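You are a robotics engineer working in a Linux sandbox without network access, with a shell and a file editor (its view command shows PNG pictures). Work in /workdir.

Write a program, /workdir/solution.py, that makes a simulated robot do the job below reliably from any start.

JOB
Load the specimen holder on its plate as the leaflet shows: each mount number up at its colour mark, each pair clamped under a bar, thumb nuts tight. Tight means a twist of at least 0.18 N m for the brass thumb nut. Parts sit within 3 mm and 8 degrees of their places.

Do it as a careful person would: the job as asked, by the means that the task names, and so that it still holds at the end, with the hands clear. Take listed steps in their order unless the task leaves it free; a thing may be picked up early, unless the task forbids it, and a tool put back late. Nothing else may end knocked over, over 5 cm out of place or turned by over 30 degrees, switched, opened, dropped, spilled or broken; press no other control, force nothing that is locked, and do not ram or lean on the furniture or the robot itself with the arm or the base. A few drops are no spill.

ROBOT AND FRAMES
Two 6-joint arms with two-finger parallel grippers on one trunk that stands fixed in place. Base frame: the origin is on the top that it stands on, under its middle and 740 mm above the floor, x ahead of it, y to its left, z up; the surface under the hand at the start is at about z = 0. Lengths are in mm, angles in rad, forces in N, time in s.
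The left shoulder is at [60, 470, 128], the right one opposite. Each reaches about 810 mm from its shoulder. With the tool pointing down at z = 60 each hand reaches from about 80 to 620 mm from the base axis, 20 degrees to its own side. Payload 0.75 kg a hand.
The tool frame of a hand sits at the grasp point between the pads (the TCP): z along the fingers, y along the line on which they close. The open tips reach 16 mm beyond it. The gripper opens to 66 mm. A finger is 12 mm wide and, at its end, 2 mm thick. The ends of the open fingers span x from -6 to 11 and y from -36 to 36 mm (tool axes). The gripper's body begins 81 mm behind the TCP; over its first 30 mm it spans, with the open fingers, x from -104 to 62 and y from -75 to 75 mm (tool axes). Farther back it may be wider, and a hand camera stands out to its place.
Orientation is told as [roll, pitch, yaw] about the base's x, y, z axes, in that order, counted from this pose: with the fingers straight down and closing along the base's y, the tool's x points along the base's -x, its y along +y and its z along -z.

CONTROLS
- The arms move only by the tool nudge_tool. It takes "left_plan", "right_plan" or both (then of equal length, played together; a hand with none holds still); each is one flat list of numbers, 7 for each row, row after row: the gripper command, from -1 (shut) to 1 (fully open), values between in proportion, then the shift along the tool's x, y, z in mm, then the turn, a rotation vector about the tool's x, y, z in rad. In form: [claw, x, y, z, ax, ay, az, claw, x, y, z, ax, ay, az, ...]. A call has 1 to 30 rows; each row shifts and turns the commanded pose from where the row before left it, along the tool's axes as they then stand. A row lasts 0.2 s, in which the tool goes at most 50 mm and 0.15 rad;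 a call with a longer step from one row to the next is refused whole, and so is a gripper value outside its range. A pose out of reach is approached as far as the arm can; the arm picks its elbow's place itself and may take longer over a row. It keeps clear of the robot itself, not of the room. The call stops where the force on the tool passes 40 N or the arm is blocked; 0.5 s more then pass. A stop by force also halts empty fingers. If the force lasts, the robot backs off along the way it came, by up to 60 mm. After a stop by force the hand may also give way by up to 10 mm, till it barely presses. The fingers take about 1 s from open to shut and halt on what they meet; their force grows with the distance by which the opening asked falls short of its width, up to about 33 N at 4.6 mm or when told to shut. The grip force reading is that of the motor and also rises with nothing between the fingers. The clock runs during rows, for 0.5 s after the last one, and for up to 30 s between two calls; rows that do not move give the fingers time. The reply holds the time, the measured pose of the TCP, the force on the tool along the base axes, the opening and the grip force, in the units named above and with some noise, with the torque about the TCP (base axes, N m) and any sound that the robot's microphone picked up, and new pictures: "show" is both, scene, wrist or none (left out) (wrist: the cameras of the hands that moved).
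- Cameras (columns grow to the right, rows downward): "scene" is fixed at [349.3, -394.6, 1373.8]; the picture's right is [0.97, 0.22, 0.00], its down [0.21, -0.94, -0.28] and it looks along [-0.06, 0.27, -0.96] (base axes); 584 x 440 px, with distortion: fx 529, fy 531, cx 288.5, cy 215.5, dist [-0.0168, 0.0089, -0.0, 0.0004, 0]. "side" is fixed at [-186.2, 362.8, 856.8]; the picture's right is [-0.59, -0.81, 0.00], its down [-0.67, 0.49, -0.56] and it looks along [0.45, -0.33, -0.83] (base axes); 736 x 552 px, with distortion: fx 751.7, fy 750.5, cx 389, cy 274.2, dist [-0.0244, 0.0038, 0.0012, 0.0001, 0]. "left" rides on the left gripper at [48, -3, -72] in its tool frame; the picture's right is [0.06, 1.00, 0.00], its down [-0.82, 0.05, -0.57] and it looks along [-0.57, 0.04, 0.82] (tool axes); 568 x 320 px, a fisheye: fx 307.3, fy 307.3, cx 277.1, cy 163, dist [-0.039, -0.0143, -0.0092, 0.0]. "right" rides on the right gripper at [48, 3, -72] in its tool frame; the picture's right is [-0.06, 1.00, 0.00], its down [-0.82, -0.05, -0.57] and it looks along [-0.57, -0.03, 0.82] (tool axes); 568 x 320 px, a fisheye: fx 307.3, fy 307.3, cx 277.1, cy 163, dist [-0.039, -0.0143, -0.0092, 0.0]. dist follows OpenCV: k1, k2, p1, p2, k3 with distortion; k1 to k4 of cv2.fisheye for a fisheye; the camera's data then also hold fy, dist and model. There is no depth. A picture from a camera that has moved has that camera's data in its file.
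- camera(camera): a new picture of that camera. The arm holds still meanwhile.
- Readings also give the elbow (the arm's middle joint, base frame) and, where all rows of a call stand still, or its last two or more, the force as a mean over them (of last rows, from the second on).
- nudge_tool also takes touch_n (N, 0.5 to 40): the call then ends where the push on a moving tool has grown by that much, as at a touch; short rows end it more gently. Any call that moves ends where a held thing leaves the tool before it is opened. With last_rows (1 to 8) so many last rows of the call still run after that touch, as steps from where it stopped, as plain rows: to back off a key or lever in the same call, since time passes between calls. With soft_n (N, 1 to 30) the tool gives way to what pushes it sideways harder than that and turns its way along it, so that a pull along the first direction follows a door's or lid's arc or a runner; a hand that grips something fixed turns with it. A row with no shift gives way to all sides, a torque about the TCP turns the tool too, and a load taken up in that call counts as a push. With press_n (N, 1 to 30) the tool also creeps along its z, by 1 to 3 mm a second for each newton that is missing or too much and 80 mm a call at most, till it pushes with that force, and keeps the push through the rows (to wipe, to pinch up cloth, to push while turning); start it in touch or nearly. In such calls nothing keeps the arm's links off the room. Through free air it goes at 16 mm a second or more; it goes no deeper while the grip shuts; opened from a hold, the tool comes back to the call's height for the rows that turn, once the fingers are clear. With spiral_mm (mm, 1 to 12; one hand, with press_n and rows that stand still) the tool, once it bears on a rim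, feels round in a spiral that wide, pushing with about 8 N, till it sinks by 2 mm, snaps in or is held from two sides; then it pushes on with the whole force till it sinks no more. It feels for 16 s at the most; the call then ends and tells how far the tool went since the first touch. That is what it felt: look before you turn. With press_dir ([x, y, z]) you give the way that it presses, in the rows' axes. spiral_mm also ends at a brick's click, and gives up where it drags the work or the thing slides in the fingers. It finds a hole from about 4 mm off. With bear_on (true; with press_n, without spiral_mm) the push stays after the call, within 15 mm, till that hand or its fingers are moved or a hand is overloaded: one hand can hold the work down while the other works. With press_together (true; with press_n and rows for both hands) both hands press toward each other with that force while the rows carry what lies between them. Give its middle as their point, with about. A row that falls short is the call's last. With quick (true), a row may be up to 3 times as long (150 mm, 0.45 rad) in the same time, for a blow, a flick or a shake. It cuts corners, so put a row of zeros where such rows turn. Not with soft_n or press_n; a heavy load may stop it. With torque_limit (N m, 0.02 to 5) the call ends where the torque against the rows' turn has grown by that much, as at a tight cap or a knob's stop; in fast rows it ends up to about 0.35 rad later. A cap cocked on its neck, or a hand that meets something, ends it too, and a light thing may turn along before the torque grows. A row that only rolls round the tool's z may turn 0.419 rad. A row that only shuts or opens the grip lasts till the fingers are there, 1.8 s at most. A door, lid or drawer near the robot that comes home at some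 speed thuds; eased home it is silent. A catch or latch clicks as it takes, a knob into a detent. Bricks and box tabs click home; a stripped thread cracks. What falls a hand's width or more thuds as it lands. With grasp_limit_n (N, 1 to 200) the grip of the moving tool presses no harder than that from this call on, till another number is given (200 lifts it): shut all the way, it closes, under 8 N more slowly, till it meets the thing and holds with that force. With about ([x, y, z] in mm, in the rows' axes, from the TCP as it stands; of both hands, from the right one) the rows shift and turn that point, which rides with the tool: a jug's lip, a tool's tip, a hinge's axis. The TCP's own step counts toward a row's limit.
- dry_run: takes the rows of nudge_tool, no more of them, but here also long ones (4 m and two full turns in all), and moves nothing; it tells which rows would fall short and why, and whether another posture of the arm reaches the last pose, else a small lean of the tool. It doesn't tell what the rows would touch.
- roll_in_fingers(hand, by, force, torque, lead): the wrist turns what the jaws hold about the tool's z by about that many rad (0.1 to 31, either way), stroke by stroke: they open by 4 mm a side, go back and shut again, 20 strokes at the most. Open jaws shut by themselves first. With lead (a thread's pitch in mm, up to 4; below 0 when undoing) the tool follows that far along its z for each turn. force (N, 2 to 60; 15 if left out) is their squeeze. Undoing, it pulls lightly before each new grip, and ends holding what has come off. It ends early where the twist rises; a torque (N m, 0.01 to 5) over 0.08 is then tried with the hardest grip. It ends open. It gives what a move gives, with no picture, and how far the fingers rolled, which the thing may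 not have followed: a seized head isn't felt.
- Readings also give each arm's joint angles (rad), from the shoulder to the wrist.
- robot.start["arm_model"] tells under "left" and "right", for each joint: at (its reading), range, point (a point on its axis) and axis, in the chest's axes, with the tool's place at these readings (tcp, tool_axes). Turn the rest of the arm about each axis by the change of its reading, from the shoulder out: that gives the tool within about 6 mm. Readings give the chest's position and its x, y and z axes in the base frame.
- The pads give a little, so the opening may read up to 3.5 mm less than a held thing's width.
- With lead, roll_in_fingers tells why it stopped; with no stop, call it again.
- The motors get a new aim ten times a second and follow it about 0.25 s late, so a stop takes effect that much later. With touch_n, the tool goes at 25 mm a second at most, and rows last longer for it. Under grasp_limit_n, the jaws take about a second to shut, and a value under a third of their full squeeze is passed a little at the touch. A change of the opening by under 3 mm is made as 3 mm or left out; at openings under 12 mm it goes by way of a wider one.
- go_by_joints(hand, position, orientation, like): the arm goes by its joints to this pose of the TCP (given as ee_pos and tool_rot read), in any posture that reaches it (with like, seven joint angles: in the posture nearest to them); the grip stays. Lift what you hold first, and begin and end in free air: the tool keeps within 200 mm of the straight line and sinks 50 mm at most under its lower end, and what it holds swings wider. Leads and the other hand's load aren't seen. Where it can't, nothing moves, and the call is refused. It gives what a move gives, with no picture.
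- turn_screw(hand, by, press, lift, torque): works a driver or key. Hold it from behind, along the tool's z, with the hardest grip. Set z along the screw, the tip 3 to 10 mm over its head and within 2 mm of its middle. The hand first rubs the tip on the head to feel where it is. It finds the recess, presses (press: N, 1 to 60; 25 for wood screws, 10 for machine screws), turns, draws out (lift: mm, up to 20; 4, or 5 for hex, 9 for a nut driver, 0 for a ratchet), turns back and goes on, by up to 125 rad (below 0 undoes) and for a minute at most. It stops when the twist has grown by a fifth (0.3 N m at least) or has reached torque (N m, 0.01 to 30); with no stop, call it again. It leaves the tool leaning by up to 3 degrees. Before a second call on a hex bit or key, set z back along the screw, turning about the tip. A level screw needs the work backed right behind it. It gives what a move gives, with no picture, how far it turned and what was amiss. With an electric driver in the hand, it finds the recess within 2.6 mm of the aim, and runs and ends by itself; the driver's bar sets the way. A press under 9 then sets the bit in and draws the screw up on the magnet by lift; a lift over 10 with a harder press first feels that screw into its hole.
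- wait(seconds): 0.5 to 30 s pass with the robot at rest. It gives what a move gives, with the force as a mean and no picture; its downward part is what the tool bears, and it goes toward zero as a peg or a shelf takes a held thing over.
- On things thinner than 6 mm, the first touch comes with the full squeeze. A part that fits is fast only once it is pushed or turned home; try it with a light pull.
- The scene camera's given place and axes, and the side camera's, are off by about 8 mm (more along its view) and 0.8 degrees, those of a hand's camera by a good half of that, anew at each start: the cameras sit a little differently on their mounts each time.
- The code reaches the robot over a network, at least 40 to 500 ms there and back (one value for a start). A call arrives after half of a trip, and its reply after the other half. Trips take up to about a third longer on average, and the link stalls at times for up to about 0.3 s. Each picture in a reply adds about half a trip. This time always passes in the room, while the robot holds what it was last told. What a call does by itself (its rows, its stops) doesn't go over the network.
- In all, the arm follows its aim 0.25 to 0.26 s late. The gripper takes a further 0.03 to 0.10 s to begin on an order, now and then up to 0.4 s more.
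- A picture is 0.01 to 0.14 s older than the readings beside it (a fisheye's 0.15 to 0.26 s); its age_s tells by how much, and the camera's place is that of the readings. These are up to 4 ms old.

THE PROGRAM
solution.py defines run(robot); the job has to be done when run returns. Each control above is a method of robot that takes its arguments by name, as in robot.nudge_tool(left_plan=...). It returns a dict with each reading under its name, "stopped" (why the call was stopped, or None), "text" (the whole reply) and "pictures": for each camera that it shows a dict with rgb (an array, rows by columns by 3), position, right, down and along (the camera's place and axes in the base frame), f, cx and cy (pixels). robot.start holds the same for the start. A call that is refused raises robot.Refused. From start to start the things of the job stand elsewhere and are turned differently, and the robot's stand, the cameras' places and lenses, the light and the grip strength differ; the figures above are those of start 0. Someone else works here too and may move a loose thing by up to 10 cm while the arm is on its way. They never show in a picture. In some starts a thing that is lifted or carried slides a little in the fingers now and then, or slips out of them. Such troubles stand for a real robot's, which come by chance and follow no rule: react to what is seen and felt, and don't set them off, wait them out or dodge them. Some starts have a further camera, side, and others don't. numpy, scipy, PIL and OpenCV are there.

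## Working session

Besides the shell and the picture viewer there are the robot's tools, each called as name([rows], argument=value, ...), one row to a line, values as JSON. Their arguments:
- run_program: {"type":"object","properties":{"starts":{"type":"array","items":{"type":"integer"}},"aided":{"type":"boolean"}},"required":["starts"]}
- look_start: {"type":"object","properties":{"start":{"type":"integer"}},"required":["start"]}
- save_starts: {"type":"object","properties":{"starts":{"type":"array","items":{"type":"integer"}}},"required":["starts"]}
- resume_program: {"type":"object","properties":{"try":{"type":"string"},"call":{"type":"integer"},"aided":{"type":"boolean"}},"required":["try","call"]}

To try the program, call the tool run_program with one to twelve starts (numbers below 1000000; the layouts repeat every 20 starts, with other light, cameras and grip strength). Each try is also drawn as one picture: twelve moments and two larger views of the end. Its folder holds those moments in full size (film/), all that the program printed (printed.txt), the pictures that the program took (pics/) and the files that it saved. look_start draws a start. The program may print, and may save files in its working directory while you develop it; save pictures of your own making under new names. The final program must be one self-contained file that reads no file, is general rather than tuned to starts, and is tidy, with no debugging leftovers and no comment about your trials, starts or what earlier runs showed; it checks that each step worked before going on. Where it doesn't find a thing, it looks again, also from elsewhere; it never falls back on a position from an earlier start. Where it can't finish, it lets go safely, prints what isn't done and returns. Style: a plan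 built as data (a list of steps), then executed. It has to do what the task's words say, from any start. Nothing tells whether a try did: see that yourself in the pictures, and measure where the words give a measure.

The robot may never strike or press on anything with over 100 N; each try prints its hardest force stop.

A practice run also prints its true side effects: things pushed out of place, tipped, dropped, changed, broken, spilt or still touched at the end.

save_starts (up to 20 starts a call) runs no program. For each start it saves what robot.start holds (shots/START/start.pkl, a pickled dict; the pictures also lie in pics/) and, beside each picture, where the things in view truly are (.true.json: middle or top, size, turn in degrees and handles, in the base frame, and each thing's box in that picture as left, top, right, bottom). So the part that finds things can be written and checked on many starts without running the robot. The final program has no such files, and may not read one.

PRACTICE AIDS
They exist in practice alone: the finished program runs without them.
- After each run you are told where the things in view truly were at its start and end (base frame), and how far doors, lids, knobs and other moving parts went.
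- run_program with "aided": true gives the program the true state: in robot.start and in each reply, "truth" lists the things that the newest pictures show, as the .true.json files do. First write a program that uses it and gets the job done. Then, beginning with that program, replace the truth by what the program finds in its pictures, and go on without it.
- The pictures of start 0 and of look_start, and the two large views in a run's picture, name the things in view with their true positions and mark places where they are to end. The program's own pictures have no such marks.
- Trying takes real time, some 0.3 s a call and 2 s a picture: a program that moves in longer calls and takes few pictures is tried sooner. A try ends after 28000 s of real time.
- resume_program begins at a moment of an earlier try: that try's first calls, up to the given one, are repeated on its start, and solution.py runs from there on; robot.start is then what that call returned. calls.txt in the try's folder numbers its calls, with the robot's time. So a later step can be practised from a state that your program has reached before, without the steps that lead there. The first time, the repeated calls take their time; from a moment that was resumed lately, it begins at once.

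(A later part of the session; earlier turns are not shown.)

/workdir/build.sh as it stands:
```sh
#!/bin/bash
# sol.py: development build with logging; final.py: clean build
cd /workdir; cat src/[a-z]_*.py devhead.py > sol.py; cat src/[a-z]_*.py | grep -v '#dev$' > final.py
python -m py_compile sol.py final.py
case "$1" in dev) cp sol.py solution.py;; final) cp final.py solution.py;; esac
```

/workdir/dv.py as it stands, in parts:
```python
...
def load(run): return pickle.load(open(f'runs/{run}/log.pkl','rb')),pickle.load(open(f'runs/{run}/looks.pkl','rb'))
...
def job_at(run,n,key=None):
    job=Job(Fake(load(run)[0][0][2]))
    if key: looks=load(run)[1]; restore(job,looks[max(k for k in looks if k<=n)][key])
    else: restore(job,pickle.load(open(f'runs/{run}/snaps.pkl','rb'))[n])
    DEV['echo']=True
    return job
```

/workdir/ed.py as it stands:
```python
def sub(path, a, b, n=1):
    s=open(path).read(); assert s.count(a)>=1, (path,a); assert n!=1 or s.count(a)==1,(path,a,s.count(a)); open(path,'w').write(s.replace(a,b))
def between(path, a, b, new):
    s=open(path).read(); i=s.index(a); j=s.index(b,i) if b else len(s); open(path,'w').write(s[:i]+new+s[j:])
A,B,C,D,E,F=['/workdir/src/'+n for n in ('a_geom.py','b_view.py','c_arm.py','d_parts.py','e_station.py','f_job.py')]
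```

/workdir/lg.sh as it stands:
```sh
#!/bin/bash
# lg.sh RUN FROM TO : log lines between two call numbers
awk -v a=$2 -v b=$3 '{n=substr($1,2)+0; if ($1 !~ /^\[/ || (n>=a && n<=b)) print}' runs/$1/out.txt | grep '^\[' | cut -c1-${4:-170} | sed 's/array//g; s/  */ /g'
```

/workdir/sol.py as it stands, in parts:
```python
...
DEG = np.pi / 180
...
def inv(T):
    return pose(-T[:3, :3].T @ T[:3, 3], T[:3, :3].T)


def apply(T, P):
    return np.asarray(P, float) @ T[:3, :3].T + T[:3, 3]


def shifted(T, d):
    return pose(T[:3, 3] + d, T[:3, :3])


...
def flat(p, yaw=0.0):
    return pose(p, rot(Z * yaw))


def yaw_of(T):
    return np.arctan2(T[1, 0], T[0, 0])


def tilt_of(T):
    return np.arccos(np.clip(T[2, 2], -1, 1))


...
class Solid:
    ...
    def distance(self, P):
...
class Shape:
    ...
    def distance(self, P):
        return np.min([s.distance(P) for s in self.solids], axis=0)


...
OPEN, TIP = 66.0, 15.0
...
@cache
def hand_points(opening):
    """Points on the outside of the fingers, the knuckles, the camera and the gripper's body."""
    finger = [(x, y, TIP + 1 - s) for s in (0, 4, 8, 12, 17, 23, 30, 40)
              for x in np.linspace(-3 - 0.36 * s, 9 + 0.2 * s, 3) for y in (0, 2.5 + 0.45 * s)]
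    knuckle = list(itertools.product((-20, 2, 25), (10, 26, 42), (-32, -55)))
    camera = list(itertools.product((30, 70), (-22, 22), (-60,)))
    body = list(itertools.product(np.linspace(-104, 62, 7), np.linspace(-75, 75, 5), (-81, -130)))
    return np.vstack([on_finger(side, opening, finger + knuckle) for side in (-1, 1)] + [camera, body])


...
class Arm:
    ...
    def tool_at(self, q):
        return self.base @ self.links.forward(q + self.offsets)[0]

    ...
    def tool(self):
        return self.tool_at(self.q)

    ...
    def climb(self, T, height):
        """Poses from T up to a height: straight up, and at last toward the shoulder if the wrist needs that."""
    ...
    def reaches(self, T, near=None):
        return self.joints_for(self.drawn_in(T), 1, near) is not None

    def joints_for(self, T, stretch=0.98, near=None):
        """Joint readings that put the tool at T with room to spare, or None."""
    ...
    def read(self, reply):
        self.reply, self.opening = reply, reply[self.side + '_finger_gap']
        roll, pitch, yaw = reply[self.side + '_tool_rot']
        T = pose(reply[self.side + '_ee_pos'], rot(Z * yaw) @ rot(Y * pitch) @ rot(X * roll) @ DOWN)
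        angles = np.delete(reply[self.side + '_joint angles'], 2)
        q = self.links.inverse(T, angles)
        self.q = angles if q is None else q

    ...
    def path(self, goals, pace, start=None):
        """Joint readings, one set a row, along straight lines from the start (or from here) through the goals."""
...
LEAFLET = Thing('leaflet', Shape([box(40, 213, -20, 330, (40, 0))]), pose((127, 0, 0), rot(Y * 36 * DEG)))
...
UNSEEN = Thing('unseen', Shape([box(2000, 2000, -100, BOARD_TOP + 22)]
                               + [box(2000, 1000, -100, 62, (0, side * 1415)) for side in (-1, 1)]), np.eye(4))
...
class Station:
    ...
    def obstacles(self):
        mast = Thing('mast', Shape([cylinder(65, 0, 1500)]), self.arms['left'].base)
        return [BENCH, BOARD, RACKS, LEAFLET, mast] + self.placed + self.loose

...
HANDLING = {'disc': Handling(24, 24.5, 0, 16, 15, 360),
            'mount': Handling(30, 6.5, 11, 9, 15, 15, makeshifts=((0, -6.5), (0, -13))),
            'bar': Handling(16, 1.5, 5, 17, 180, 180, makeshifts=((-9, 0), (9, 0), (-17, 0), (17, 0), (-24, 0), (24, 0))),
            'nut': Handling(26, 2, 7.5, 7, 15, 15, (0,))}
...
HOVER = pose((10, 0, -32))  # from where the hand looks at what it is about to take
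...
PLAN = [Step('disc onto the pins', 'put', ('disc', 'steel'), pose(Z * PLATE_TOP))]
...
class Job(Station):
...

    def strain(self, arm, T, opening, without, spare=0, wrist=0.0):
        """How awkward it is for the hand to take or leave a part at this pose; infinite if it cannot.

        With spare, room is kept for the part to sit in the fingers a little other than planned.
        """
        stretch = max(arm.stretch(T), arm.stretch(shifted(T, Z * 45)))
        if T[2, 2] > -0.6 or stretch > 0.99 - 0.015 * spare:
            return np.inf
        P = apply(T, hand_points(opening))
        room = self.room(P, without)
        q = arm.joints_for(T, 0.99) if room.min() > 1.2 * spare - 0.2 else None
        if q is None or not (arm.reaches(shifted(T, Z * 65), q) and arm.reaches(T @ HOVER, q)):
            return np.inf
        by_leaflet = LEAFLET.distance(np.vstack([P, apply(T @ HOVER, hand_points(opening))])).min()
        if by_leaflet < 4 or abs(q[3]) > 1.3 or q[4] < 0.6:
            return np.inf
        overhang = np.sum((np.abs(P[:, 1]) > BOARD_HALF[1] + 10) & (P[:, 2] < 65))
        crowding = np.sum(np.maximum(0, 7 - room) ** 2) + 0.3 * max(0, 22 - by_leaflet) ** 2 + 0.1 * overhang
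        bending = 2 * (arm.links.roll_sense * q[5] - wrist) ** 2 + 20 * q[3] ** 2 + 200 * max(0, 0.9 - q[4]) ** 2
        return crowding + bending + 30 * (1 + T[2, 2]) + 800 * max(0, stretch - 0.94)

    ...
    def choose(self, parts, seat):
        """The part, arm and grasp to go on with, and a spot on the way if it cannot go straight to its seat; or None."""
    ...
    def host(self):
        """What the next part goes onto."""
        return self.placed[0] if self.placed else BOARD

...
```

```bash
cd /workdir && cat > e.py <<'EOF'
from ed import *
sub(C,'''def hand_points(opening):
    """Points on the outside of the fingers, the knuckles, the camera and the gripper's body."""
    finger = [(x, y, TIP + 1 - s) for s in (0, 4, 8, 12, 17, 23, 30, 40)
              for x in np.linspace(-3 - 0.36 * s, 9 + 0.2 * s, 3) for y in (0, 2.5 + 0.45 * s)]
''','''def hand_points(opening, stroke=0.0):
    """Points that fill the fingers, as each closes by the stroke, and on the knuckles, the camera and the body."""
    finger = [(x, y, TIP + 1 - s) for s in (0, 4, 8, 12, 17, 23, 30, 40)
              for x in np.linspace(-3 - 0.36 * s, 9 + 0.2 * s, 5) for y in np.linspace(-stroke, 2.5 + 0.45 * s, 4)]
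''')
sub(F,'''    def strain(self, arm, T, opening, without, spare=0, wrist=0.0):''','''    def strain(self, arm, T, opening, part, spare=0, wrist=0.0):''')
sub(F,'''        P = apply(T, hand_points(opening))
        room = self.room(P, without)
''','''        P = apply(T, hand_points(opening, (opening - HANDLING[part.kind].width) / 2))
        room = self.room(P, part)
''')
sub(F,"+ 0.1 * overhang","+ 0.04 * overhang")
EOF
python e.py && ./build.sh dev && cat > n7.py <<'EOF'
from dv import *
for run,n in (('030_start21',132),('030_start16',418),('030_start19',180)):
  snaps=pickle.load(open(f'runs/{run}/snaps.pkl','rb')); L=open(f'runs/{run}/out.txt').read().split('\n')
  marks={int(l[1:].split()[0]):l.split('STEP ')[1] for l in L if 'STEP' in l}
  for n in snaps:
    job=job_at(run,n); step=next(s for s in PLAN if s.name==marks[n]); parts=[t for t in job.loose if t.sort==step.sort]
    if step.action!='put' or not parts: continue
    t=time.process_time(); c=job.choose(parts,job.host().T@step.seat)
    old=next(l for l in L if 'choose' in l and int(l[1:].split()[0])>=n)
    print(run[4:],step.name[:22],c and (c[1].side,round(180-tilt_of(c[2])/DEG),c[3] is not None),round(time.process_time()-t,1),'|',old.split()[3],old.split('lean')[1][:12])
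EOF
python n7.py
```

```text
start21 disc onto the pins ('left', 0, False) 0.6 | left  0 False
start21 red mount 1 into its p ('left', 12, False) 1.6 | left  12 False
start21 red mount 2 into its p ('right', 0, False) 0.7 | right  0 False
start21 green mount 1 into its ('right', 0, False) 1.4 | right  0 False
start21 green mount 2 into its ('right', 12, False) 0.7 | right  12 False
start21 black mount 1 into its ('left', 20, False) 1.6 | left  20 False
start21 black mount 1 into its ('left', 0, False) 1.7 | left  0 False
start21 black mount 2 into its ('left', 20, False) 0.8 | left  20 False
start21 bar over the red pair ('left', 0, False) 0.2 | left  0 False
start21 bar over the red pair ('left', 0, False) 0.1 | left  0 False
start21 bar over the green pai ('left', 0, False) 0.2 | left  0 False
start21 bar over the black pai ('left', 0, False) 0.1 | left  0 False
start21 nut onto the stud over ('right', 0, True) 0.7 | right  0 [-111.  -
start21 nut onto the stud over ('right', 0, True) 0.4 | right  0 [-111.  -
start16 disc onto the pins ('left', 0, False) 0.5 | left  0 False
start16 red mount 1 into its p ('left', 12, False) 3.3 | left  12 False
start16 red mount 2 into its p ('right', 10, False) 2.4 | right  10 False
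start16 green mount 1 into its ('right', 0, False) 1.3 | right  0 False
start16 green mount 2 into its ('right', 12, False) 0.6 | right  12 False
start16 black mount 1 into its ('left', 20, False) 1.5 | left  20 False
start16 black mount 2 into its ('left', 20, False) 0.8 | left  20 False
start16 bar over the red pair ('left', 0, False) 0.2 | left  0 False
start16 bar over the green pai ('left', 0, False) 0.1 | left  0 False
start16 bar over the black pai ('left', 0, False) 0.1 | left  0 False
start16 nut onto the stud over ('right', 0, True) 0.6 | right  0 [-111.  -
start16 nut onto the stud over ('right', 0, True) 0.5 | right  0 [-111.  -
start16 nut onto the stud over ('right', 40, True) 2.1 | right  0 [-111.  -
start16 nut onto the stud over ('right', 40, True) 2.1 | right  40 [  70.  
start19 disc onto the pins ('left', 12, False) 0.6 | left  12 False
start19 red mount 1 into its p ('right', 0, False) 1.4 | right  0 False
start19 red mount 2 into its p ('right', 0, False) 0.7 | right  0 False
start19 green mount 1 into its ('right', 0, False) 1.4 | right  0 False
start19 green mount 2 into its ('right', 0, False) 0.7 | right  0 False
start19 black mount 1 into its ('right', 0, False) 1.4 | right  0 False
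start19 black mount 2 into its ('right', 0, False) 0.7 | right  0 False
start19 bar over the red pair ('left', 0, False) 0.2 | left  0 False
start19 bar over the red pair ('left', 0, False) 0.1 | left  0 False
start19 bar over the green pai ('left', 0, True) 0.4 | left  0 [-111.   
start19 bar over the green pai ('left', 0, True) 0.3 | left  0 [-111.   
start19 bar over the green pai ('left', 0, True) 0.3 | left  0 [-111.   
start19 bar over the black pai ('left', 0, False) 0.2 | left  0 False
start19 nut onto the stud over ('right', 0, False) 0.5 | right  0 False
start19 nut onto the stud over ('right', 0, False) 0.3 | right  0 False
start19 nut onto the stud over ('right', 0, False) 0.3 | right  0 False
start19 nut onto the stud over ('right', 0, False) 0.2 | right  0 False
```

run_program(starts=[1001,1002,1005,1008,1011,1013,1016,1018], aided=true)

```text
start 1001: the program ran to its end; ended at 1588 s after 666 calls; force stops 0; side effects: none; picture: runs/031_start1001/film.png
truly, at the start (base frame, mm): six-place holder disc middle [320.0, 260.0, 41.0], turned -90.0 degrees; red bolt section mount middle [301.0, -57.0, 23.0], turned -46.0 degrees; red bolt section mount middle [363.0, -214.0, 23.0], turned 38.0 degrees; mount clamp bar middle [265.0, 400.0, 25.0], turned -90.0 degrees; green bolt section mount middle [360.0, -135.0, 23.0], turned -90.0 degrees; green bolt section mount middle [251.0, -192.0, 23.0], turned 7.0 degrees; mount clamp bar middle [320.0, 400.0, 25.0], turned -90.0 degrees; black bolt section mount middle [366.0, -86.0, 23.0], turned -108.0 degrees; black bolt section mount middle [270.0, -135.0, 23.0], turned -90.0 degrees; mount clamp bar middle [375.0, 400.0, 25.0], turned -90.0 degrees; brass thumb nut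 middle [260.0, -265.0, 20.0], turned -90.0 degrees; brass thumb nut middle [337.0, -284.0, 20.0], turned -55.0 degrees; brass thumb nut middle [426.0, -271.0, 20.0], turned 126.0 degrees; orange cloth middle [279.0, -432.0, 22.0], its own corners [[346.0, -405.0, 17.0], [326.0, -517.0, 22.0], [333.0, -461.0, 52.0], [242.0, -346.0, 1.0]], 22% lying open
truly, at the end (base frame, mm): six-place holder disc middle [320.0, 64.0, 45.0], turned -90.0 degrees; red bolt section mount middle [282.0, 87.0, 38.0], turned -61.0 degrees; red bolt section mount middle [281.0, 42.0, 38.0], turned 45.0 degrees; mount clamp bar middle [304.0, 324.0, 20.0], turned -24.0 degrees; green bolt section mount middle [320.0, 19.0, 38.0], turned -135.0 degrees; green bolt section mount middle [359.0, 41.0, 38.0], turned -112.0 degrees; mount clamp bar middle [340.0, 30.0, 54.0], turned 30.0 degrees; black bolt section mount middle [359.0, 86.0, 38.0], turned -97.0 degrees; black bolt section mount middle [321.0, 110.0, 38.0], turned -18.0 degrees; mount clamp bar middle [282.0, 65.0, 54.0], turned -89.0 degrees; brass thumb nut middle [260.0, -265.0, 20.0], turned -90.0 degrees; brass thumb nut middle [337.0, -284.0, 20.0], turned -55.0 degrees; brass thumb nut middle [426.0, -271.0, 20.0], turned 126.0 degrees; orange cloth middle [279.0, -432.0, 22.0], its own corners [[346.0, -405.0, 17.0], [326.0, -517.0, 22.0], [333.0, -461.0, 52.0], [242.0, -346.0, 1.0]], 22% lying open; specimen holder work board middle [310.0, 65.0, 10.0], turned -90.0 degrees; loading plate middle [320.0, 65.0, 26.0], turned -90.0 degrees
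disc onto the pins: the left arm was stopped (stopped in row 6 (left hand): the held thing left the tool; the commanded pose is now the measured one)
disc onto the pins: injected drop
red mount 2 into its pocket: injected drop
green mount 2 into its pocket: injected drop
black mount 1 into its pocket: the hand has no room at its seat
black mount 1 into its pocket: the hand has no room at its seat
bar over the red pair: injected drop
bar over the green pair: injected drop
bar over the black pair: injected drop
bar over the black pair: it cannot be got hold of
bar over the black pair: it is not to be seen
bar over the black pair: it cannot be got hold of
Not done: bar over the black pair
Not done: nut onto the stud over the red pair
Not done: nut onto the stud over the green pair
Not done: nut onto the stud over the black pair

start 1002: the program ran to its end; ended at 1012 s after 445 calls; force stops 0; side effects: none; picture: runs/031_start1002/film.png
truly, at the start (base frame, mm): six-place holder disc middle [320.0, 160.0, 41.0], turned -90.0 degrees; red bolt section mount middle [255.0, -179.0, 23.0], turned 81.0 degrees; red bolt section mount middle [407.0, -284.0, 23.0], turned -54.0 degrees; mount clamp bar middle [265.0, 300.0, 25.0], turned -90.0 degrees; green bolt section mount middle [405.0, -206.0, 23.0], turned 85.0 degrees; green bolt section mount middle [305.0, -290.0, 23.0], turned -103.0 degrees; mount clamp bar middle [320.0, 300.0, 25.0], turned -90.0 degrees; black bolt section mount middle [360.0, -175.0, 23.0], turned -90.0 degrees; black bolt section mount middle [270.0, -235.0, 23.0], turned -90.0 degrees; mount clamp bar middle [375.0, 300.0, 25.0], turned -90.0 degrees; brass thumb nut middle [267.0, -377.0, 20.0], turned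 158.0 degrees; brass thumb nut middle [331.0, -418.0, 20.0], turned -153.0 degrees; brass thumb nut middle [378.0, -424.0, 20.0], turned 177.0 degrees; loading plate middle [320.0, -35.0, 26.0], turned -90.0 degrees; specimen holder work board middle [310.0, -35.0, 10.0], turned -90.0 degrees; specimen holder leaflet middle [545.0, -35.0, 133.0], turned -90.0 degrees
truly, at the end (base frame, mm): six-place holder disc middle [320.0, -36.0, 45.0], turned -90.0 degrees; red bolt section mount middle [281.0, -13.0, 38.0], turned 95.0 degrees; red bolt section mount middle [281.0, -58.0, 38.0], turned -29.0 degrees; mount clamp bar middle [281.0, -36.0, 54.0], turned -90.0 degrees; green bolt section mount middle [358.0, -58.0, 38.0], turned -108.0 degrees; green bolt section mount middle [320.0, -80.0, 38.0], turned -132.0 degrees; mount clamp bar middle [339.0, -2.0, 54.0], turned -30.0 degrees; black bolt section mount middle [320.0, 10.0, 38.0], turned -134.0 degrees; black bolt section mount middle [359.0, -13.0, 38.0], turned 0.0 degrees; mount clamp bar middle [340.0, -69.0, 54.0], turned 30.0 degrees; brass thumb nut middle [339.0, -69.0, 72.0], turned 69.0 degrees; brass thumb nut middle [281.0, -36.0, 71.0], turned 86.0 degrees; brass thumb nut middle [339.0, -2.0, 72.0], turned 148.0 degrees; orange cloth middle [279.0, -532.0, 22.0], its own corners [[346.0, -505.0, 17.0], [326.0, -617.0, 22.0], [333.0, -561.0, 52.0], [242.0, -446.0, 1.0]], 22% lying open; loading plate middle [320.0, -35.0, 26.0], turned -90.0 degrees; specimen holder work board middle [310.0, -35.0, 10.0], turned -90.0 degrees
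disc onto the pins: injected drop
red mount 2 into its pocket: injected drop
green mount 2 into its pocket: injected drop
green mount 2 into its pocket: the hand has no room at its seat
black mount 2 into its pocket: injected drop
bar over the green pair: injected drop
nut onto the stud over the red pair: injected drop
nut onto the stud over the green pair: injected drop
nut onto the stud over the black pair: injected drop

start 1005: the program ran to its end; ended at 1715 s after 726 calls; force stops 0; side effects: none; picture: runs/031_start1005/film.png
truly, at the start (base frame, mm): six-place holder disc middle [320.0, 160.0, 41.0], turned -90.0 degrees; red bolt section mount middle [270.0, -175.0, 23.0], turned -90.0 degrees; red bolt section mount middle [360.0, -295.0, 23.0], turned -90.0 degrees; mount clamp bar middle [265.0, 300.0, 25.0], turned -90.0 degrees; green bolt section mount middle [360.0, -235.0, 23.0], turned -90.0 degrees; green bolt section mount middle [251.0, -287.0, 23.0], turned -24.0 degrees; mount clamp bar middle [320.0, 300.0, 25.0], turned -90.0 degrees; black bolt section mount middle [412.0, -173.0, 23.0], turned -158.0 degrees; black bolt section mount middle [270.0, -235.0, 23.0], turned -90.0 degrees; mount clamp bar middle [375.0, 300.0, 25.0], turned -90.0 degrees; brass thumb nut middle [285.0, -361.0, 20.0], turned 71.0 degrees; brass thumb nut middle [336.0, -416.0, 20.0], turned 94.0 degrees; brass thumb nut middle [408.0, -320.0, 20.0], turned -90.0 degrees; loading plate middle [320.0, -35.0, 26.0], turned -90.0 degrees; specimen holder work board middle [310.0, -35.0, 10.0], turned -90.0 degrees; specimen holder leaflet middle [545.0, -35.0, 133.0], turned -90.0 degrees
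truly, at the end (base frame, mm): six-place holder disc middle [320.0, -35.0, 45.0], turned -90.0 degrees; red bolt section mount middle [281.0, -57.0, 38.0], turned -74.0 degrees; red bolt section mount middle [281.0, -12.0, 38.0], turned -41.0 degrees; mount clamp bar middle [339.0, -69.0, 54.0], turned -150.0 degrees; green bolt section mount middle [320.0, -80.0, 38.0], turned -121.0 degrees; green bolt section mount middle [359.0, -57.0, 38.0], turned -75.0 degrees; mount clamp bar middle [281.0, -35.0, 54.0], turned -90.0 degrees; black bolt section mount middle [320.0, 10.0, 38.0], turned 106.0 degrees; black bolt section mount middle [359.0, -12.0, 38.0], turned -5.0 degrees; mount clamp bar middle [339.0, -1.0, 54.0], turned -29.0 degrees; brass thumb nut middle [281.0, -35.0, 72.0], turned -49.0 degrees; brass thumb nut middle [340.0, -1.0, 72.0], turned 32.0 degrees; brass thumb nut middle [340.0, -69.0, 72.0], turned 114.0 degrees; orange cloth middle [279.0, -532.0, 22.0], its own corners [[346.0, -505.0, 17.0], [326.0, -617.0, 22.0], [333.0, -561.0, 52.0], [242.0, -446.0, 1.0]], 22% lying open; loading plate middle [320.0, -35.0, 26.0], turned -90.0 degrees; specimen holder work board middle [310.0, -35.0, 10.0], turned -90.0 degrees
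disc onto the pins: injected drop
green mount 2 into its pocket: injected drop
green mount 2 into its pocket: it is not to be seen
black mount 1 into its pocket: injected drop
bar over the red pair: injected drop
nut onto the stud over the red pair: injected drop
nut onto the stud over the green pair: injected drop

start 1008: the program ran to its end; ended at 1043 s after 503 calls; force stops 0; side effects: none; picture: runs/031_start1008/film.png
truly, at the start (base frame, mm): six-place holder disc middle [320.0, 160.0, 41.0], turned -90.0 degrees; red bolt section mount middle [253.0, -149.0, 23.0], turned -156.0 degrees; red bolt section mount middle [383.0, -318.0, 23.0], turned -179.0 degrees; mount clamp bar middle [265.0, 300.0, 25.0], turned -90.0 degrees; green bolt section mount middle [400.0, -230.0, 23.0], turned -131.0 degrees; green bolt section mount middle [270.0, -295.0, 23.0], turned -90.0 degrees; mount clamp bar middle [320.0, 300.0, 25.0], turned -90.0 degrees; black bolt section mount middle [402.0, -175.0, 23.0], turned -111.0 degrees; black bolt section mount middle [287.0, -236.0, 23.0], turned 22.0 degrees; mount clamp bar middle [375.0, 300.0, 25.0], turned -90.0 degrees; brass thumb nut middle [208.0, -335.0, 20.0], turned -74.0 degrees; brass thumb nut middle [330.0, -402.0, 20.0], turned 124.0 degrees; brass thumb nut middle [398.0, -407.0, 20.0], turned 106.0 degrees; loading plate middle [320.0, -35.0, 26.0], turned -90.0 degrees; specimen holder work board middle [310.0, -35.0, 10.0], turned -90.0 degrees; specimen holder leaflet middle [545.0, -35.0, 133.0], turned -90.0 degrees
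truly, at the end (base frame, mm): six-place holder disc middle [320.0, -35.0, 45.0], turned -90.0 degrees; red bolt section mount middle [89.0, 0.0, 11.0], turned 36.0 degrees; red bolt section mount middle [281.0, -12.0, 38.0], turned -150.0 degrees; mount clamp bar middle [265.0, 300.0, 25.0], turned -90.0 degrees; green bolt section mount middle [400.0, -230.0, 23.0], turned -131.0 degrees; green bolt section mount middle [270.0, -295.0, 23.0], turned -90.0 degrees; mount clamp bar middle [320.0, 300.0, 25.0], turned -90.0 degrees; black bolt section mount middle [402.0, -175.0, 23.0], turned -111.0 degrees; black bolt section mount middle [287.0, -236.0, 23.0], turned 22.0 degrees; mount clamp bar middle [375.0, 300.0, 25.0], turned -90.0 degrees; brass thumb nut middle [208.0, -335.0, 20.0], turned -74.0 degrees; brass thumb nut middle [330.0, -402.0, 20.0], turned 124.0 degrees; brass thumb nut middle [398.0, -407.0, 20.0], turned 106.0 degrees; orange cloth middle [279.0, -532.0, 22.0], its own corners [[346.0, -505.0, 17.0], [326.0, -617.0, 22.0], [333.0, -561.0, 52.0], [242.0, -446.0, 1.0]], 22% lying open; loading plate middle [320.0, -35.0, 26.0], turned -90.0 degrees; specimen holder work board middle [310.0, -35.0, 10.0], turned -90.0 degrees
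disc onto the pins: injected drop
red mount 1 into its pocket: injected drop
red mount 2 into its pocket: it cannot be got hold of
red mount 2 into its pocket: it is not to be seen
red mount 2 into its pocket: it cannot be got hold of
red mount 2 into its pocket: it is not to be seen
Not done: red mount 2 into its pocket
Not done: green mount 1 into its pocket
Not done: green mount 2 into its pocket
Not done: black mount 1 into its pocket
Not done: black mount 2 into its pocket
Not done: bar over the red pair
Not done: bar over the green pair
Not done: bar over the black pair
Not done: nut onto the stud over the red pair
Not done: nut onto the stud over the green pair
Not done: nut onto the stud over the black pair

start 1011: the program ran to its end; ended at 583 s after 259 calls; force stops 0; side effects: none; picture: runs/031_start1011/film.png
truly, at the start (base frame, mm): six-place holder disc middle [320.0, 160.0, 41.0], turned -90.0 degrees; red bolt section mount middle [251.0, -168.0, 23.0], turned -123.0 degrees; red bolt section mount middle [411.0, -308.0, 23.0], turned -153.0 degrees; mount clamp bar middle [265.0, 300.0, 25.0], turned -90.0 degrees; green bolt section mount middle [410.0, -252.0, 23.0], turned -29.0 degrees; green bolt section mount middle [270.0, -295.0, 23.0], turned -90.0 degrees; mount clamp bar middle [320.0, 300.0, 25.0], turned -90.0 degrees; black bolt section mount middle [376.0, -172.0, 23.0], turned -150.0 degrees; black bolt section mount middle [270.0, -235.0, 23.0], turned -90.0 degrees; mount clamp bar middle [375.0, 300.0, 25.0], turned -90.0 degrees; brass thumb nut middle [238.0, -386.0, 20.0], turned -134.0 degrees; brass thumb nut middle [320.0, -365.0, 20.0], turned -90.0 degrees; brass thumb nut middle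 [358.0, -340.0, 20.0], turned -2.0 degrees; loading plate middle [320.0, -35.0, 26.0], turned -90.0 degrees; specimen holder work board middle [310.0, -35.0, 10.0], turned -90.0 degrees; specimen holder leaflet middle [545.0, -35.0, 133.0], turned -90.0 degrees
truly, at the end (base frame, mm): six-place holder disc middle [320.0, -36.0, 45.0], turned -90.0 degrees; red bolt section mount middle [281.0, -59.0, 38.0], turned -146.0 degrees; red bolt section mount middle [282.0, -13.0, 38.0], turned -80.0 degrees; mount clamp bar middle [246.0, 96.0, 17.0], turned -126.0 degrees; green bolt section mount middle [360.0, -58.0, 38.0], turned -59.0 degrees; green bolt section mount middle [321.0, -80.0, 38.0], turned -134.0 degrees; mount clamp bar middle [320.0, 300.0, 25.0], turned -90.0 degrees; black bolt section mount middle [360.0, -13.0, 38.0], turned -73.0 degrees; black bolt section mount middle [320.0, 9.0, 38.0], turned -167.0 degrees; mount clamp bar middle [282.0, -36.0, 54.0], turned -90.0 degrees; brass thumb nut middle [238.0, -386.0, 20.0], turned -134.0 degrees; brass thumb nut middle [320.0, -365.0, 20.0], turned -90.0 degrees; brass thumb nut middle [358.0, -340.0, 20.0], turned -2.0 degrees; orange cloth middle [279.0, -532.0, 22.0], its own corners [[346.0, -505.0, 17.0], [326.0, -617.0, 22.0], [333.0, -561.0, 52.0], [242.0, -446.0, 1.0]], 22% lying open; loading plate middle [320.0, -35.0, 26.0], turned -90.0 degrees; specimen holder work board middle [310.0, -35.0, 10.0], turned -90.0 degrees
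disc onto the pins: injected drop
red mount 1 into its pocket: injected drop
red mount 2 into its pocket: injected drop
black mount 2 into its pocket: injected drop
bar over the red pair: injected drop
bar over the green pair: the right hand finds no free way
bar over the green pair: the right hand finds no free way
bar over the green pair: the right hand finds no free way
bar over the green pair: the right hand finds no free way
Not done: bar over the green pair
Not done: bar over the black pair
Not done: nut onto the stud over the red pair
Not done: nut onto the stud over the green pair
Not done: nut onto the stud over the black pair

start 1013: the program ran to its end; ended at 2490 s after 1078 calls; force stops 0; side effects: carrier mount red1 on the floor; picture: runs/031_start1013/film.png
truly, at the start (base frame, mm): six-place holder disc middle [320.0, 210.0, 41.0], turned -90.0 degrees; red bolt section mount middle [302.0, -119.0, 23.0], turned 81.0 degrees; red bolt section mount middle [378.0, -258.0, 23.0], turned -139.0 degrees; mount clamp bar middle [265.0, 350.0, 25.0], turned -90.0 degrees; green bolt section mount middle [360.0, -185.0, 23.0], turned -90.0 degrees; green bolt section mount middle [270.0, -245.0, 23.0], turned -90.0 degrees; mount clamp bar middle [320.0, 350.0, 25.0], turned -90.0 degrees; black bolt section mount middle [360.0, -125.0, 23.0], turned -90.0 degrees; black bolt section mount middle [270.0, -185.0, 23.0], turned -90.0 degrees; mount clamp bar middle [375.0, 350.0, 25.0], turned -90.0 degrees; brass thumb nut middle [224.0, -300.0, 20.0], turned -180.0 degrees; brass thumb nut middle [345.0, -366.0, 20.0], turned -22.0 degrees; brass thumb nut middle [421.0, -320.0, 20.0], turned 139.0 degrees; loading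 plate middle [320.0, 15.0, 26.0], turned -90.0 degrees; specimen holder work board middle [310.0, 15.0, 10.0], turned -90.0 degrees; specimen holder leaflet middle [545.0, 15.0, 133.0], turned -90.0 degrees
truly, at the end (base frame, mm): six-place holder disc middle [320.0, 15.0, 45.0], turned -90.0 degrees; red bolt section mount middle [282.0, 38.0, 38.0], turned 139.0 degrees; red bolt section mount middle [52.0, 515.0, -725.0], turned -8.0 degrees; mount clamp bar middle [265.0, 350.0, 25.0], turned -90.0 degrees; green bolt section mount middle [360.0, -185.0, 23.0], turned -90.0 degrees; green bolt section mount middle [270.0, -245.0, 23.0], turned -90.0 degrees; mount clamp bar middle [320.0, 350.0, 25.0], turned -90.0 degrees; black bolt section mount middle [360.0, -125.0, 23.0], turned -90.0 degrees; black bolt section mount middle [270.0, -185.0, 23.0], turned -90.0 degrees; mount clamp bar middle [375.0, 350.0, 25.0], turned -90.0 degrees; brass thumb nut middle [224.0, -300.0, 20.0], turned -180.0 degrees; brass thumb nut middle [345.0, -366.0, 20.0], turned -22.0 degrees; brass thumb nut middle [421.0, -320.0, 20.0], turned 139.0 degrees; orange cloth middle [279.0, -482.0, 22.0], its own corners [[346.0, -455.0, 17.0], [326.0, -567.0, 22.0], [333.0, -511.0, 52.0], [242.0, -396.0, 1.0]], 22% lying open; specimen holder work board middle [310.0, 15.0, 10.0], turned -90.0 degrees; loading plate middle [320.0, 15.0, 26.0], turned -90.0 degrees
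red mount 1 into its pocket: injected drop
red mount 1 into its pocket: it is not to be seen
red mount 2 into its pocket: it is not to be seen
red mount 2 into its pocket: it is not to be seen
red mount 2 into its pocket: it is not to be seen
red mount 2 into its pocket: it is not to be seen
Not done: red mount 2 into its pocket
Not done: green mount 1 into its pocket
Not done: green mount 2 into its pocket
Not done: black mount 1 into its pocket
Not done: black mount 2 into its pocket
Not done: bar over the red pair
Not done: bar over the green pair
Not done: bar over the black pair
Not done: nut onto the stud over the red pair
Not done: nut onto the stud over the green pair
Not done: nut onto the stud over the black pair

start 1016: the program ran to its end; ended at 930 s after 403 calls; force stops 0; side effects: none; picture: runs/031_start1016/film.png
truly, at the start (base frame, mm): six-place holder disc middle [320.0, 260.0, 41.0], turned -90.0 degrees; red bolt section mount middle [250.0, -75.0, 23.0], turned 22.0 degrees; red bolt section mount middle [453.0, -228.0, 17.0], turned 38.0 degrees; mount clamp bar middle [265.0, 400.0, 25.0], turned -90.0 degrees; green bolt section mount middle [362.0, -156.0, 23.0], turned -21.0 degrees; green bolt section mount middle [300.0, -217.0, 23.0], turned 163.0 degrees; mount clamp bar middle [320.0, 400.0, 25.0], turned -90.0 degrees; black bolt section mount middle [360.0, -75.0, 23.0], turned -90.0 degrees; black bolt section mount middle [270.0, -135.0, 23.0], turned -90.0 degrees; mount clamp bar middle [375.0, 400.0, 25.0], turned -90.0 degrees; brass thumb nut middle [242.0, -268.0, 20.0], turned -78.0 degrees; brass thumb nut middle [329.0, -314.0, 20.0], turned 37.0 degrees; brass thumb nut middle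 [442.0, -350.0, 13.0], turned -167.0 degrees; orange cloth middle [279.0, -432.0, 22.0], its own corners [[346.0, -405.0, 17.0], [326.0, -517.0, 22.0], [333.0, -461.0, 52.0], [242.0, -346.0, 1.0]], 22% lying open; loading plate middle [320.0, 65.0, 26.0], turned -90.0 degrees; specimen holder work board middle [310.0, 65.0, 10.0], turned -90.0 degrees
truly, at the end (base frame, mm): six-place holder disc middle [320.0, 64.0, 45.0], turned -90.0 degrees; red bolt section mount middle [282.0, 87.0, 38.0], turned 41.0 degrees; red bolt section mount middle [281.0, 42.0, 38.0], turned 111.0 degrees; mount clamp bar middle [313.0, 208.0, 20.0], turned 23.0 degrees; green bolt section mount middle [360.0, 42.0, 38.0], turned 9.0 degrees; green bolt section mount middle [320.0, 19.0, 38.0], turned 120.0 degrees; mount clamp bar middle [340.0, 30.0, 54.0], turned 30.0 degrees; black bolt section mount middle [360.0, 87.0, 38.0], turned -46.0 degrees; black bolt section mount middle [320.0, 109.0, 38.0], turned -13.0 degrees; mount clamp bar middle [281.0, 64.0, 54.0], turned -90.0 degrees; brass thumb nut middle [242.0, -268.0, 20.0], turned -78.0 degrees; brass thumb nut middle [329.0, -314.0, 20.0], turned 38.0 degrees; brass thumb nut middle [442.0, -350.0, 13.0], turned -167.0 degrees; orange cloth middle [279.0, -432.0, 22.0], its own corners [[346.0, -405.0, 17.0], [326.0, -517.0, 22.0], [333.0, -461.0, 52.0], [242.0, -346.0, 1.0]], 22% lying open; specimen holder work board middle [310.0, 65.0, 10.0], turned -90.0 degrees; loading plate middle [320.0, 65.0, 26.0], turned -90.0 degrees
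disc onto the pins: injected drop
red mount 1 into its pocket: injected drop
black mount 2 into its pocket: the hand has no room at its seat
bar over the green pair: injected drop
bar over the black pair: it cannot be got hold of
bar over the black pair: it cannot be got hold of
bar over the black pair: it cannot be got hold of
bar over the black pair: it cannot be got hold of
Not done: bar over the black pair
Not done: nut onto the stud over the red pair
Not done: nut onto the stud over the green pair
Not done: nut onto the stud over the black pair

start 1018: the program ran to its end; ended at 1168 s after 392 calls; force stops 0; side effects: none; picture: runs/031_start1018/film.png
truly, at the start (base frame, mm): six-place holder disc middle [320.0, 160.0, 41.0], turned -90.0 degrees; red bolt section mount middle [283.0, -157.0, 23.0], turned -124.0 degrees; red bolt section mount middle [411.0, -278.0, 23.0], turned -155.0 degrees; mount clamp bar middle [265.0, 300.0, 25.0], turned -90.0 degrees; green bolt section mount middle [360.0, -235.0, 23.0], turned -90.0 degrees; green bolt section mount middle [265.0, -323.0, 23.0], turned 129.0 degrees; mount clamp bar middle [320.0, 300.0, 25.0], turned -90.0 degrees; black bolt section mount middle [393.0, -186.0, 23.0], turned 13.0 degrees; black bolt section mount middle [270.0, -235.0, 23.0], turned -90.0 degrees; mount clamp bar middle [375.0, 300.0, 25.0], turned -90.0 degrees; brass thumb nut middle [299.0, -409.0, 20.0], turned 17.0 degrees; brass thumb nut middle [326.0, -342.0, 20.0], turned 169.0 degrees; brass thumb nut middle [425.0, -339.0, 20.0], turned -47.0 degrees; loading plate middle [320.0, -35.0, 26.0], turned -90.0 degrees; specimen holder work board middle [310.0, -35.0, 10.0], turned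 -90.0 degrees; specimen holder leaflet middle [545.0, -35.0, 133.0], turned -90.0 degrees
truly, at the end (base frame, mm): six-place holder disc middle [320.0, -35.0, 45.0], turned -90.0 degrees; red bolt section mount middle [281.0, -13.0, 38.0], turned -123.0 degrees; red bolt section mount middle [282.0, -58.0, 38.0], turned -171.0 degrees; mount clamp bar middle [281.0, -36.0, 54.0], turned -90.0 degrees; green bolt section mount middle [359.0, -58.0, 38.0], turned -57.0 degrees; green bolt section mount middle [320.0, -80.0, 38.0], turned 98.0 degrees; mount clamp bar middle [238.0, 126.0, 20.0], turned -97.0 degrees; black bolt section mount middle [320.0, 9.0, 38.0], turned -51.0 degrees; black bolt section mount middle [360.0, -13.0, 38.0], turned -11.0 degrees; mount clamp bar middle [340.0, -69.0, 54.0], turned -150.0 degrees; brass thumb nut middle [299.0, -409.0, 20.0], turned 17.0 degrees; brass thumb nut middle [326.0, -342.0, 20.0], turned 169.0 degrees; brass thumb nut middle [425.0, -339.0, 20.0], turned -47.0 degrees; orange cloth middle [279.0, -532.0, 22.0], its own corners [[346.0, -505.0, 17.0], [326.0, -617.0, 22.0], [333.0, -561.0, 52.0], [242.0, -446.0, 1.0]], 22% lying open; loading plate middle [320.0, -35.0, 26.0], turned -90.0 degrees; specimen holder work board middle [310.0, -35.0, 10.0], turned -90.0 degrees
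disc onto the pins: injected drop
green mount 2 into its pocket: injected drop
bar over the green pair: injected drop
bar over the green pair: it cannot be got hold of
bar over the black pair: it cannot be got hold of
bar over the black pair: it cannot be got hold of
bar over the black pair: it cannot be got hold of
bar over the black pair: it cannot be got hold of
Not done: bar over the black pair
Not done: nut onto the stud over the red pair
Not done: nut onto the stud over the green pair
Not done: nut onto the stud over the black pair
```

```bash
cd /workdir && f() { grep -v "look \|crossed\|lower\|host\|loose\|held \| at \[\|MARK"; }; ./lg.sh 031_start1011 225 260 | f; echo; ./lg.sh 031_start1008 60 520 | f | head -30; echo; ./lg.sh 031_start1001 0 700 | grep -B8 "no room" | grep -v "look \|crossed\|loose\|MARK"
```

```text
[226 497] DROP bar [-42.58 63.36 86.6 ]
[226 497] TROUBLE injected drop None
[228 500] STEP bar over the red pair
[230 505] found bar black [-74.59 130.9 17.02] 0 0.8
[230 505] choose left [ 55.86 334.64 24.99] 0 hand 0 lean 0 False
[232 513] pick bar black [ 54.83 334.5 25. ] 0.84 change [-1.02 -0.14 0.01] [-0. -0. 0.] ('true', ([ 55., 335., 25.]), -90.0, 0)
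[235 518] gripped 15.4 33.2
[249 541] sits bar 86 0.79 [ 0.37 -0.64 0.01] [2.15 0.31 0.2 ] ('true', ([-38., -1., 54.]), -90.0, 0)
[249 541] STEP bar over the green pair
[249 541] choose right [-74.59 130.9 17.02] 0 hand 12 lean 12 False
[250 548] TROUBLE the right hand finds no free way None
[252 556] STEP bar over the green pair
[252 556] choose right [-74.59 130.9 17.02] 0 hand 12 lean 12 False
[252 556] TROUBLE the right hand finds no free way None
[254 564] STEP bar over the green pair
[254 564] choose right [-74.59 130.9 17.02] 0 hand 12 lean 12 False
[254 564] TROUBLE the right hand finds no free way None
[256 573] STEP bar over the green pair
[256 573] choose right [-74.59 130.9 17.02] 0 hand 12 lean 12 False
[256 573] TROUBLE the right hand finds no free way None
[259 583] END cpu 158

[66 143] sits disc 325 0.96 [ 0.11 -0.01 0.96] [-0.03 0.12 -0.07] ('true', ([ 0., -1., 45.]), -90.0, 0)
[66 143] STEP red mount 1 into its pocket
[66 143] choose right [ -67.24 -114.21 22.96] 0 hand 0 lean 0 False
[69 154] pick mount red [ -67. -113.33 23.03] 0.82 change [0.24 0.89 0.07] [0. 0. 0.65] ('true', ([ -67., -114., 23.]), -156.0, 0)
[72 159] gripped 28.5 26.3
[74 164] DROP mount [-40.63 23.74 89.85]
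[74 164] TROUBLE injected drop None
[76 167] STEP red mount 1 into its pocket
[80 178] found mount red [-230.9 35.12 10.95] 0 0.91
[80 178] choose right [ 63.18 -282.53 23. ] 0 hand 0 lean 0 False
[83 188] pick mount red [ 62.85 -282.66 22.95] 0.83 change [-0.33 -0.12 -0.04] [-0. 0. -0.01] ('true', ([ 63., -283., 23.]), -179.0, 0)
[86 192] gripped 28.5 25.7
[99 212] sits mount 52 0.9 [0.13 0.34 0.22] [ 0.86 -0.34 -0.36] ('true', ([-39., 23., 38.]), -150.0, 0)
[99 212] STEP red mount 2 into its pocket
[99 212] TROUBLE it cannot be got hold of None
[101 217] STEP red mount 2 into its pocket
[116 252] found nut brass [ 78.3 -372.39 19.5 ] 0 0.88
[116 252] found nut brass [ 10.15 -367.18 19.5 ] 0 0.85
[134 289] found mount red [-231.35 36.44 10.99] 0 0.95
[254 537] found mount red [-231.41 34.23 10.99] 0 0.95
[258 544] found bar black [ 0.18 335.02 25.01] 0 0.72
[260 547] found bar black [ 55.08 335.42 25.02] 0 0.93
[260 547] found bar black [ -0.05 335.36 25.02] 0 0.89
[272 564] TROUBLE it is not to be seen None
[274 567] STEP red mount 2 into its pocket
[290 608] found nut brass [ 78.65 -372.36 19.51] 0 0.86
[290 608] found nut brass [ 10.46 -367.2 19.5 ] 0 0.86
[292 613] found mount red [ -46.12 -434.06 14.71] 90 0.72
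[292 613] choose right [ -46.12 -434.06 14.71] 90 hand 40 lean 50 [ -65. -340. 23.]
[295 627] forget mount red [ -46.12 -434.06 14.71] 0.25

[197 401] choose left [ 46.83 -151.46 23.03] 0 hand 20 lean 20 False
[200 415] pick mount black [ 46.04 -151.06 22.99] 0.93 change [-0.79 0.4 -0.04] [ 0. 0. -1.3] ('true', ([ 46., -151., 23.]), -108.0, 0)
[202 418] at [-0.14 0.38 0.77]
[203 420] gripped 28.5 32.5
[203 420] TROUBLE the hand has no room at its seat None
--
[213 433] STEP black mount 1 into its pocket
[213 433] choose left [ 26.16 -140.93 23. ] 0 hand 12 lean 12 False
[215 437] pick mount black [ 26.25 -140.84 22.96] 0.94 change [ 0.08 0.09 -0.04] [-0. -0. 0.02] ('true', ([ 26., -141., 23.]), -107.0, 0)
[217 441] at [-0.18 -0.89 -0.55]
[218 442] gripped 28.5 32.7
[218 442] TROUBLE the hand has no room at its seat None
```

```bash
cd /workdir && cat > n8.py <<'EOF'
from dv import *
def why(job,arm,T,opening,part):
    stretch=max(arm.stretch(T),arm.stretch(shifted(T,Z*45)))
    P=apply(T,hand_points(opening,(opening-HANDLING[part.kind].width)/2)); room=job.room(P,part); q=arm.joints_for(T,.99)
    bl=LEAFLET.distance(np.vstack([P,apply(T@HOVER,hand_points(opening))])).min()
    return 'str %.3f room %.1f(%s) leaf %.0f q %s r %s'%(stretch,room.min(),[t for t in job.obstacles() if t is not part][room.argmin()].kind,bl,q if q is None else q[3:], q is not None and (arm.reaches(shifted(T,Z*65),q),arm.reaches(T@HOVER,q)))
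run='031_start1001'
for n,si in ((197,5),(213,5)):
    job=job_at(run,n); step=PLAN[si]; seat=job.host().T@step.seat
    part,arm,grasp,spot=job.choose([t for t in job.loose if t.sort==step.sort],seat)
    for turn in range(0,360,15):
        T=seat@flat((0,0,0),turn*DEG)@grasp; s=job.strain(arm,T,38,part)
        if s<np.inf: print(turn,round(s),why(job,arm,T,38,part))
    print()
job=job_at('031_start1011',252); step=PLAN[8]; seat=job.host().T@step.seat
part,arm,grasp,spot=job.choose([t for t in job.loose if t.sort==step.sort],seat)
T=part.T@grasp; print(why(job,arm,T,28,part), arm.tool[:3,3], job.busy); goal=T@HOVER; print(goal[:3,3],yaw_of(goal)/DEG)
P=hand_points(28)
for height in (50,80,120,200,290):
    up,down=arm.climb(arm.tool,height),arm.climb(goal,height)[::-1]+[goal]
    swept=np.vstack([apply(arm.tool_at(q),P) for q in arm.path(down[:1],18,up[-1])])
    print(height,UNSEEN.distance(swept).min(),job.room(swept)[:6],job.room(swept).min(),up[-1][:3,3],down[0][:3,3])
EOF
python n8.py
```

```text
0 48 str 0.729 room 0.9(disc) leaf 78 q [ 0.14  0.69 -0.21] r (True, True)
15 42 str 0.729 room 1.4(disc) leaf 80 q [-0.02  0.69  0.2 ] r (True, True)
45 45 str 0.754 room 1.2(disc) leaf 87 q [-0.26  0.83  0.94] r (True, True)
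60 54 str 0.776 room 0.8(disc) leaf 91 q [-0.32  0.94  1.24] r (True, True)
165 53 str 0.944 room 1.4(disc) leaf 59 q [-0.07  1.7   2.8 ] r (True, True)
210 97 str 0.945 room 0.5(mount) leaf 43 q [ 0.17  1.71 -2.8 ] r (True, True)
225 77 str 0.932 room 1.4(disc) leaf 48 q [ 0.24  1.64 -2.58] r (True, True)
240 55 str 0.914 room 1.4(disc) leaf 49 q [ 0.3   1.55 -2.36] r (True, True)
255 62 str 0.890 room 1.4(disc) leaf 48 q [ 0.36  1.45 -2.15] r (True, True)
270 57 str 0.863 room 1.4(disc) leaf 43 q [ 0.4   1.33 -1.94] r (True, True)

0 30 str 0.777 room 1.6(disc) leaf 77 q [ 0.09  0.9  -0.17] r (True, True)
15 26 str 0.777 room 2.0(disc) leaf 73 q [0.02 0.9  0.16] r (True, True)
30 39 str 0.782 room 0.8(disc) leaf 75 q [-0.05  0.92  0.48] r (True, True)
45 31 str 0.791 room 2.3(disc) leaf 82 q [-0.11  0.97  0.79] r (True, True)
60 40 str 0.804 room 1.6(disc) leaf 91 q [-0.15  1.03  1.08] r (True, True)
150 53 str 0.898 room 0.8(disc) leaf 70 q [-0.07  1.46  2.56] r (True, True)
165 41 str 0.906 room 2.0(disc) leaf 65 q [-0.02  1.5   2.79] r (True, True)
210 74 str 0.907 room 1.0(mount) leaf 57 q [ 0.13  1.5  -2.79] r (True, True)
225 64 str 0.899 room 1.7(mount) leaf 60 q [ 0.17  1.46 -2.56] r (True, True)
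240 42 str 0.887 room 2.3(disc) leaf 63 q [ 0.21  1.41 -2.33] r (True, True)
255 53 str 0.873 room 2.3(disc) leaf 60 q [ 0.24  1.35 -2.09] r (True, True)
270 58 str 0.856 room 0.7(disc) leaf 57 q [ 0.27  1.27 -1.86] r (True, True)

str 0.937 room 1.4(board) leaf 159 q [-0.05  1.11 -2.76] r (True, True) [-236.67 -238.17  250.74] {'right'}
[-74.44 131.1   63.04] 54.23401471622472
50 12.769573749000642 [ 46.77  34.77  37.4  176.3   -2.94  52.75] -2.9426582812122106 [-236.67 -238.17  250.74] [-74.44 131.1   63.04]
80 29.72565571491083 [ 63.73  51.73  51.76 186.27  -2.96  63.3 ] -2.9627622052303906 [-236.67 -238.17  250.74] [-74.44 131.1   80.  ]
120 69.72561334383437 [103.73  88.08  89.31 208.84  -3.02  91.44] -3.0224675908870395 [-236.67 -238.17  250.74] [-74.44 131.1  120.  ]
200 149.7217183797795 [183.72 160.06 167.05 259.07  -3.24 145.  ] -3.2397446740661877 [-236.67 -238.17  250.74] [-74.44 131.1  200.  ]
290 237.66355520511758 [271.66 241.39 254.66 324.27  -3.77 218.23] -3.7690634141085084 [-236.67 -238.17  290.  ] [-74.44 131.1  290.  ]
```

```bash
cd /workdir && cat > n9.py <<'EOF'
exec(open('n8.py').read().split("run='031")[0])
for run,n0,si in (('031_start1001',203,5),('031_start1001',218,5)):
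    n=min(k for k in load(run)[1] if k>n0); job=job_at(run,n,'before'); step=PLAN[si]; seat=job.host().T@step.seat; part=job.held; arm=job.arms['left']
    print(job.hold[:3,3], (inv(job.hold))[:3,3], 180-tilt_of(job.hold)/DEG, job.host().p)
    for turn in range(0,360,15):
        T=seat@flat((0,0,0),turn*DEG)@inv(job.hold); P=apply(T,hand_points(38,4)); d=job.host().distance(P)
        if d.min()>-1.5: print(turn,why(job,arm,T,38,part),hand_points(38,4)[d.argmin()],P[d.argmin()])
EOF
python n9.py; grep -h -B4 "no room" runs/031_start1002/out.txt runs/031_start1016/out.txt | cut -c1-150
```

```text
[ 1.15 -0.02 14.48] [-1.88  3.25 14.03] 19.51265705438425 [ 0.35  0.01 24.  ]
[ 0.26 -0.02 14.79] [-1.44  2.41 14.52] 11.948958047551884 [ 0.35  0.01 24.  ]
0 str 0.773 room -1.1(disc) leaf 75 q [ 0.09  0.89 -0.16] r (True, True) [  9.  -21.5  16. ] [16.6  18.81 34.95]
15 str 0.774 room -1.1(disc) leaf 71 q [0.01 0.89 0.17] r (True, True) [  9.  -21.5  16. ] [18.33 13.05 34.95]
45 str 0.789 room -1.1(disc) leaf 82 q [-0.11  0.97  0.8 ] r (True, True) [  9.  -21.5  16. ] [25.86  3.82 34.95]
60 str 0.802 room -1.1(disc) leaf 90 q [-0.15  1.03  1.09] r (True, True) [  9.  -21.5  16. ] [31.16  0.97 34.95]
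150 str 0.898 room -1.4(disc) leaf 67 q [-0.06  1.46  2.57] r (True, True) [13.6  31.85 -7.  ] [ 7.61  4.74 56.63]
165 str 0.906 room -1.1(disc) leaf 62 q [-0.02  1.49  2.8 ] r (True, True) [  9.  -21.5  16. ] [62.24 20.17 34.95]
180 str 0.910 room -1.1(disc) leaf 55 q None r False [  9.  -21.5  16. ] [62.06 26.18 34.95]
195 str 0.910 room -1.1(disc) leaf 52 q None r False [  9.  -21.5  16. ] [60.33 31.94 34.95]
210 str 0.905 room -1.1(disc) leaf 54 q [ 0.13  1.49 -2.79] r (True, True) [  9.  -21.5  16. ] [57.17 37.05 34.95]
225 str 0.897 room -1.1(disc) leaf 58 q [ 0.17  1.45 -2.56] r (True, True) [  9.  -21.5  16. ] [52.79 41.17 34.95]
240 str 0.885 room -1.1(disc) leaf 60 q [ 0.21  1.4  -2.32] r (True, True) [  9.  -21.5  16. ] [47.5  44.02 34.95]
255 str 0.870 room -1.1(disc) leaf 58 q [ 0.24  1.33 -2.09] r (True, True) [  9.  -21.5  16. ] [41.65 45.4  34.95]
270 str 0.853 room -1.1(disc) leaf 54 q [ 0.27  1.26 -1.85] r (True, True) [  9.  -21.5  16. ] [35.64 45.22 34.95]
[202 488]   look left 110 0.93 [ 0.89 -0.45 -0.65] [0.07 0.21 0.1 ]
[202 488]  pick mount green [ 39.53 -20.63  44.02] 0.73 change [ 2.96 -0.34 -0.28] [-3.96 -2.54  2.61] ('true', array([ 39., -21.,  42.]), 77.0, 40)
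[207 496]    at [-0.12 -0.77  4.42]
[208 498]    gripped 28.5 32.7
[208 498] TROUBLE the hand has no room at its seat None
--
[178 361]   look left 35 1.0 [-0.66 -0.01  0.46] [ 0.02 -0.13 -0.03]
[178 361]  pick mount black [ -49.49 -199.91   22.94] 0.92 change [ 0.35 -0.15  0.03] [0.   0.   0.02] ('true', array([ -50., -200.,   23.]), -90.0, 0
[180 364]    at [-0.28  0.04  0.24]
[181 365]    gripped 28.5 30.8
[181 365] TROUBLE the hand has no room at its seat None
```

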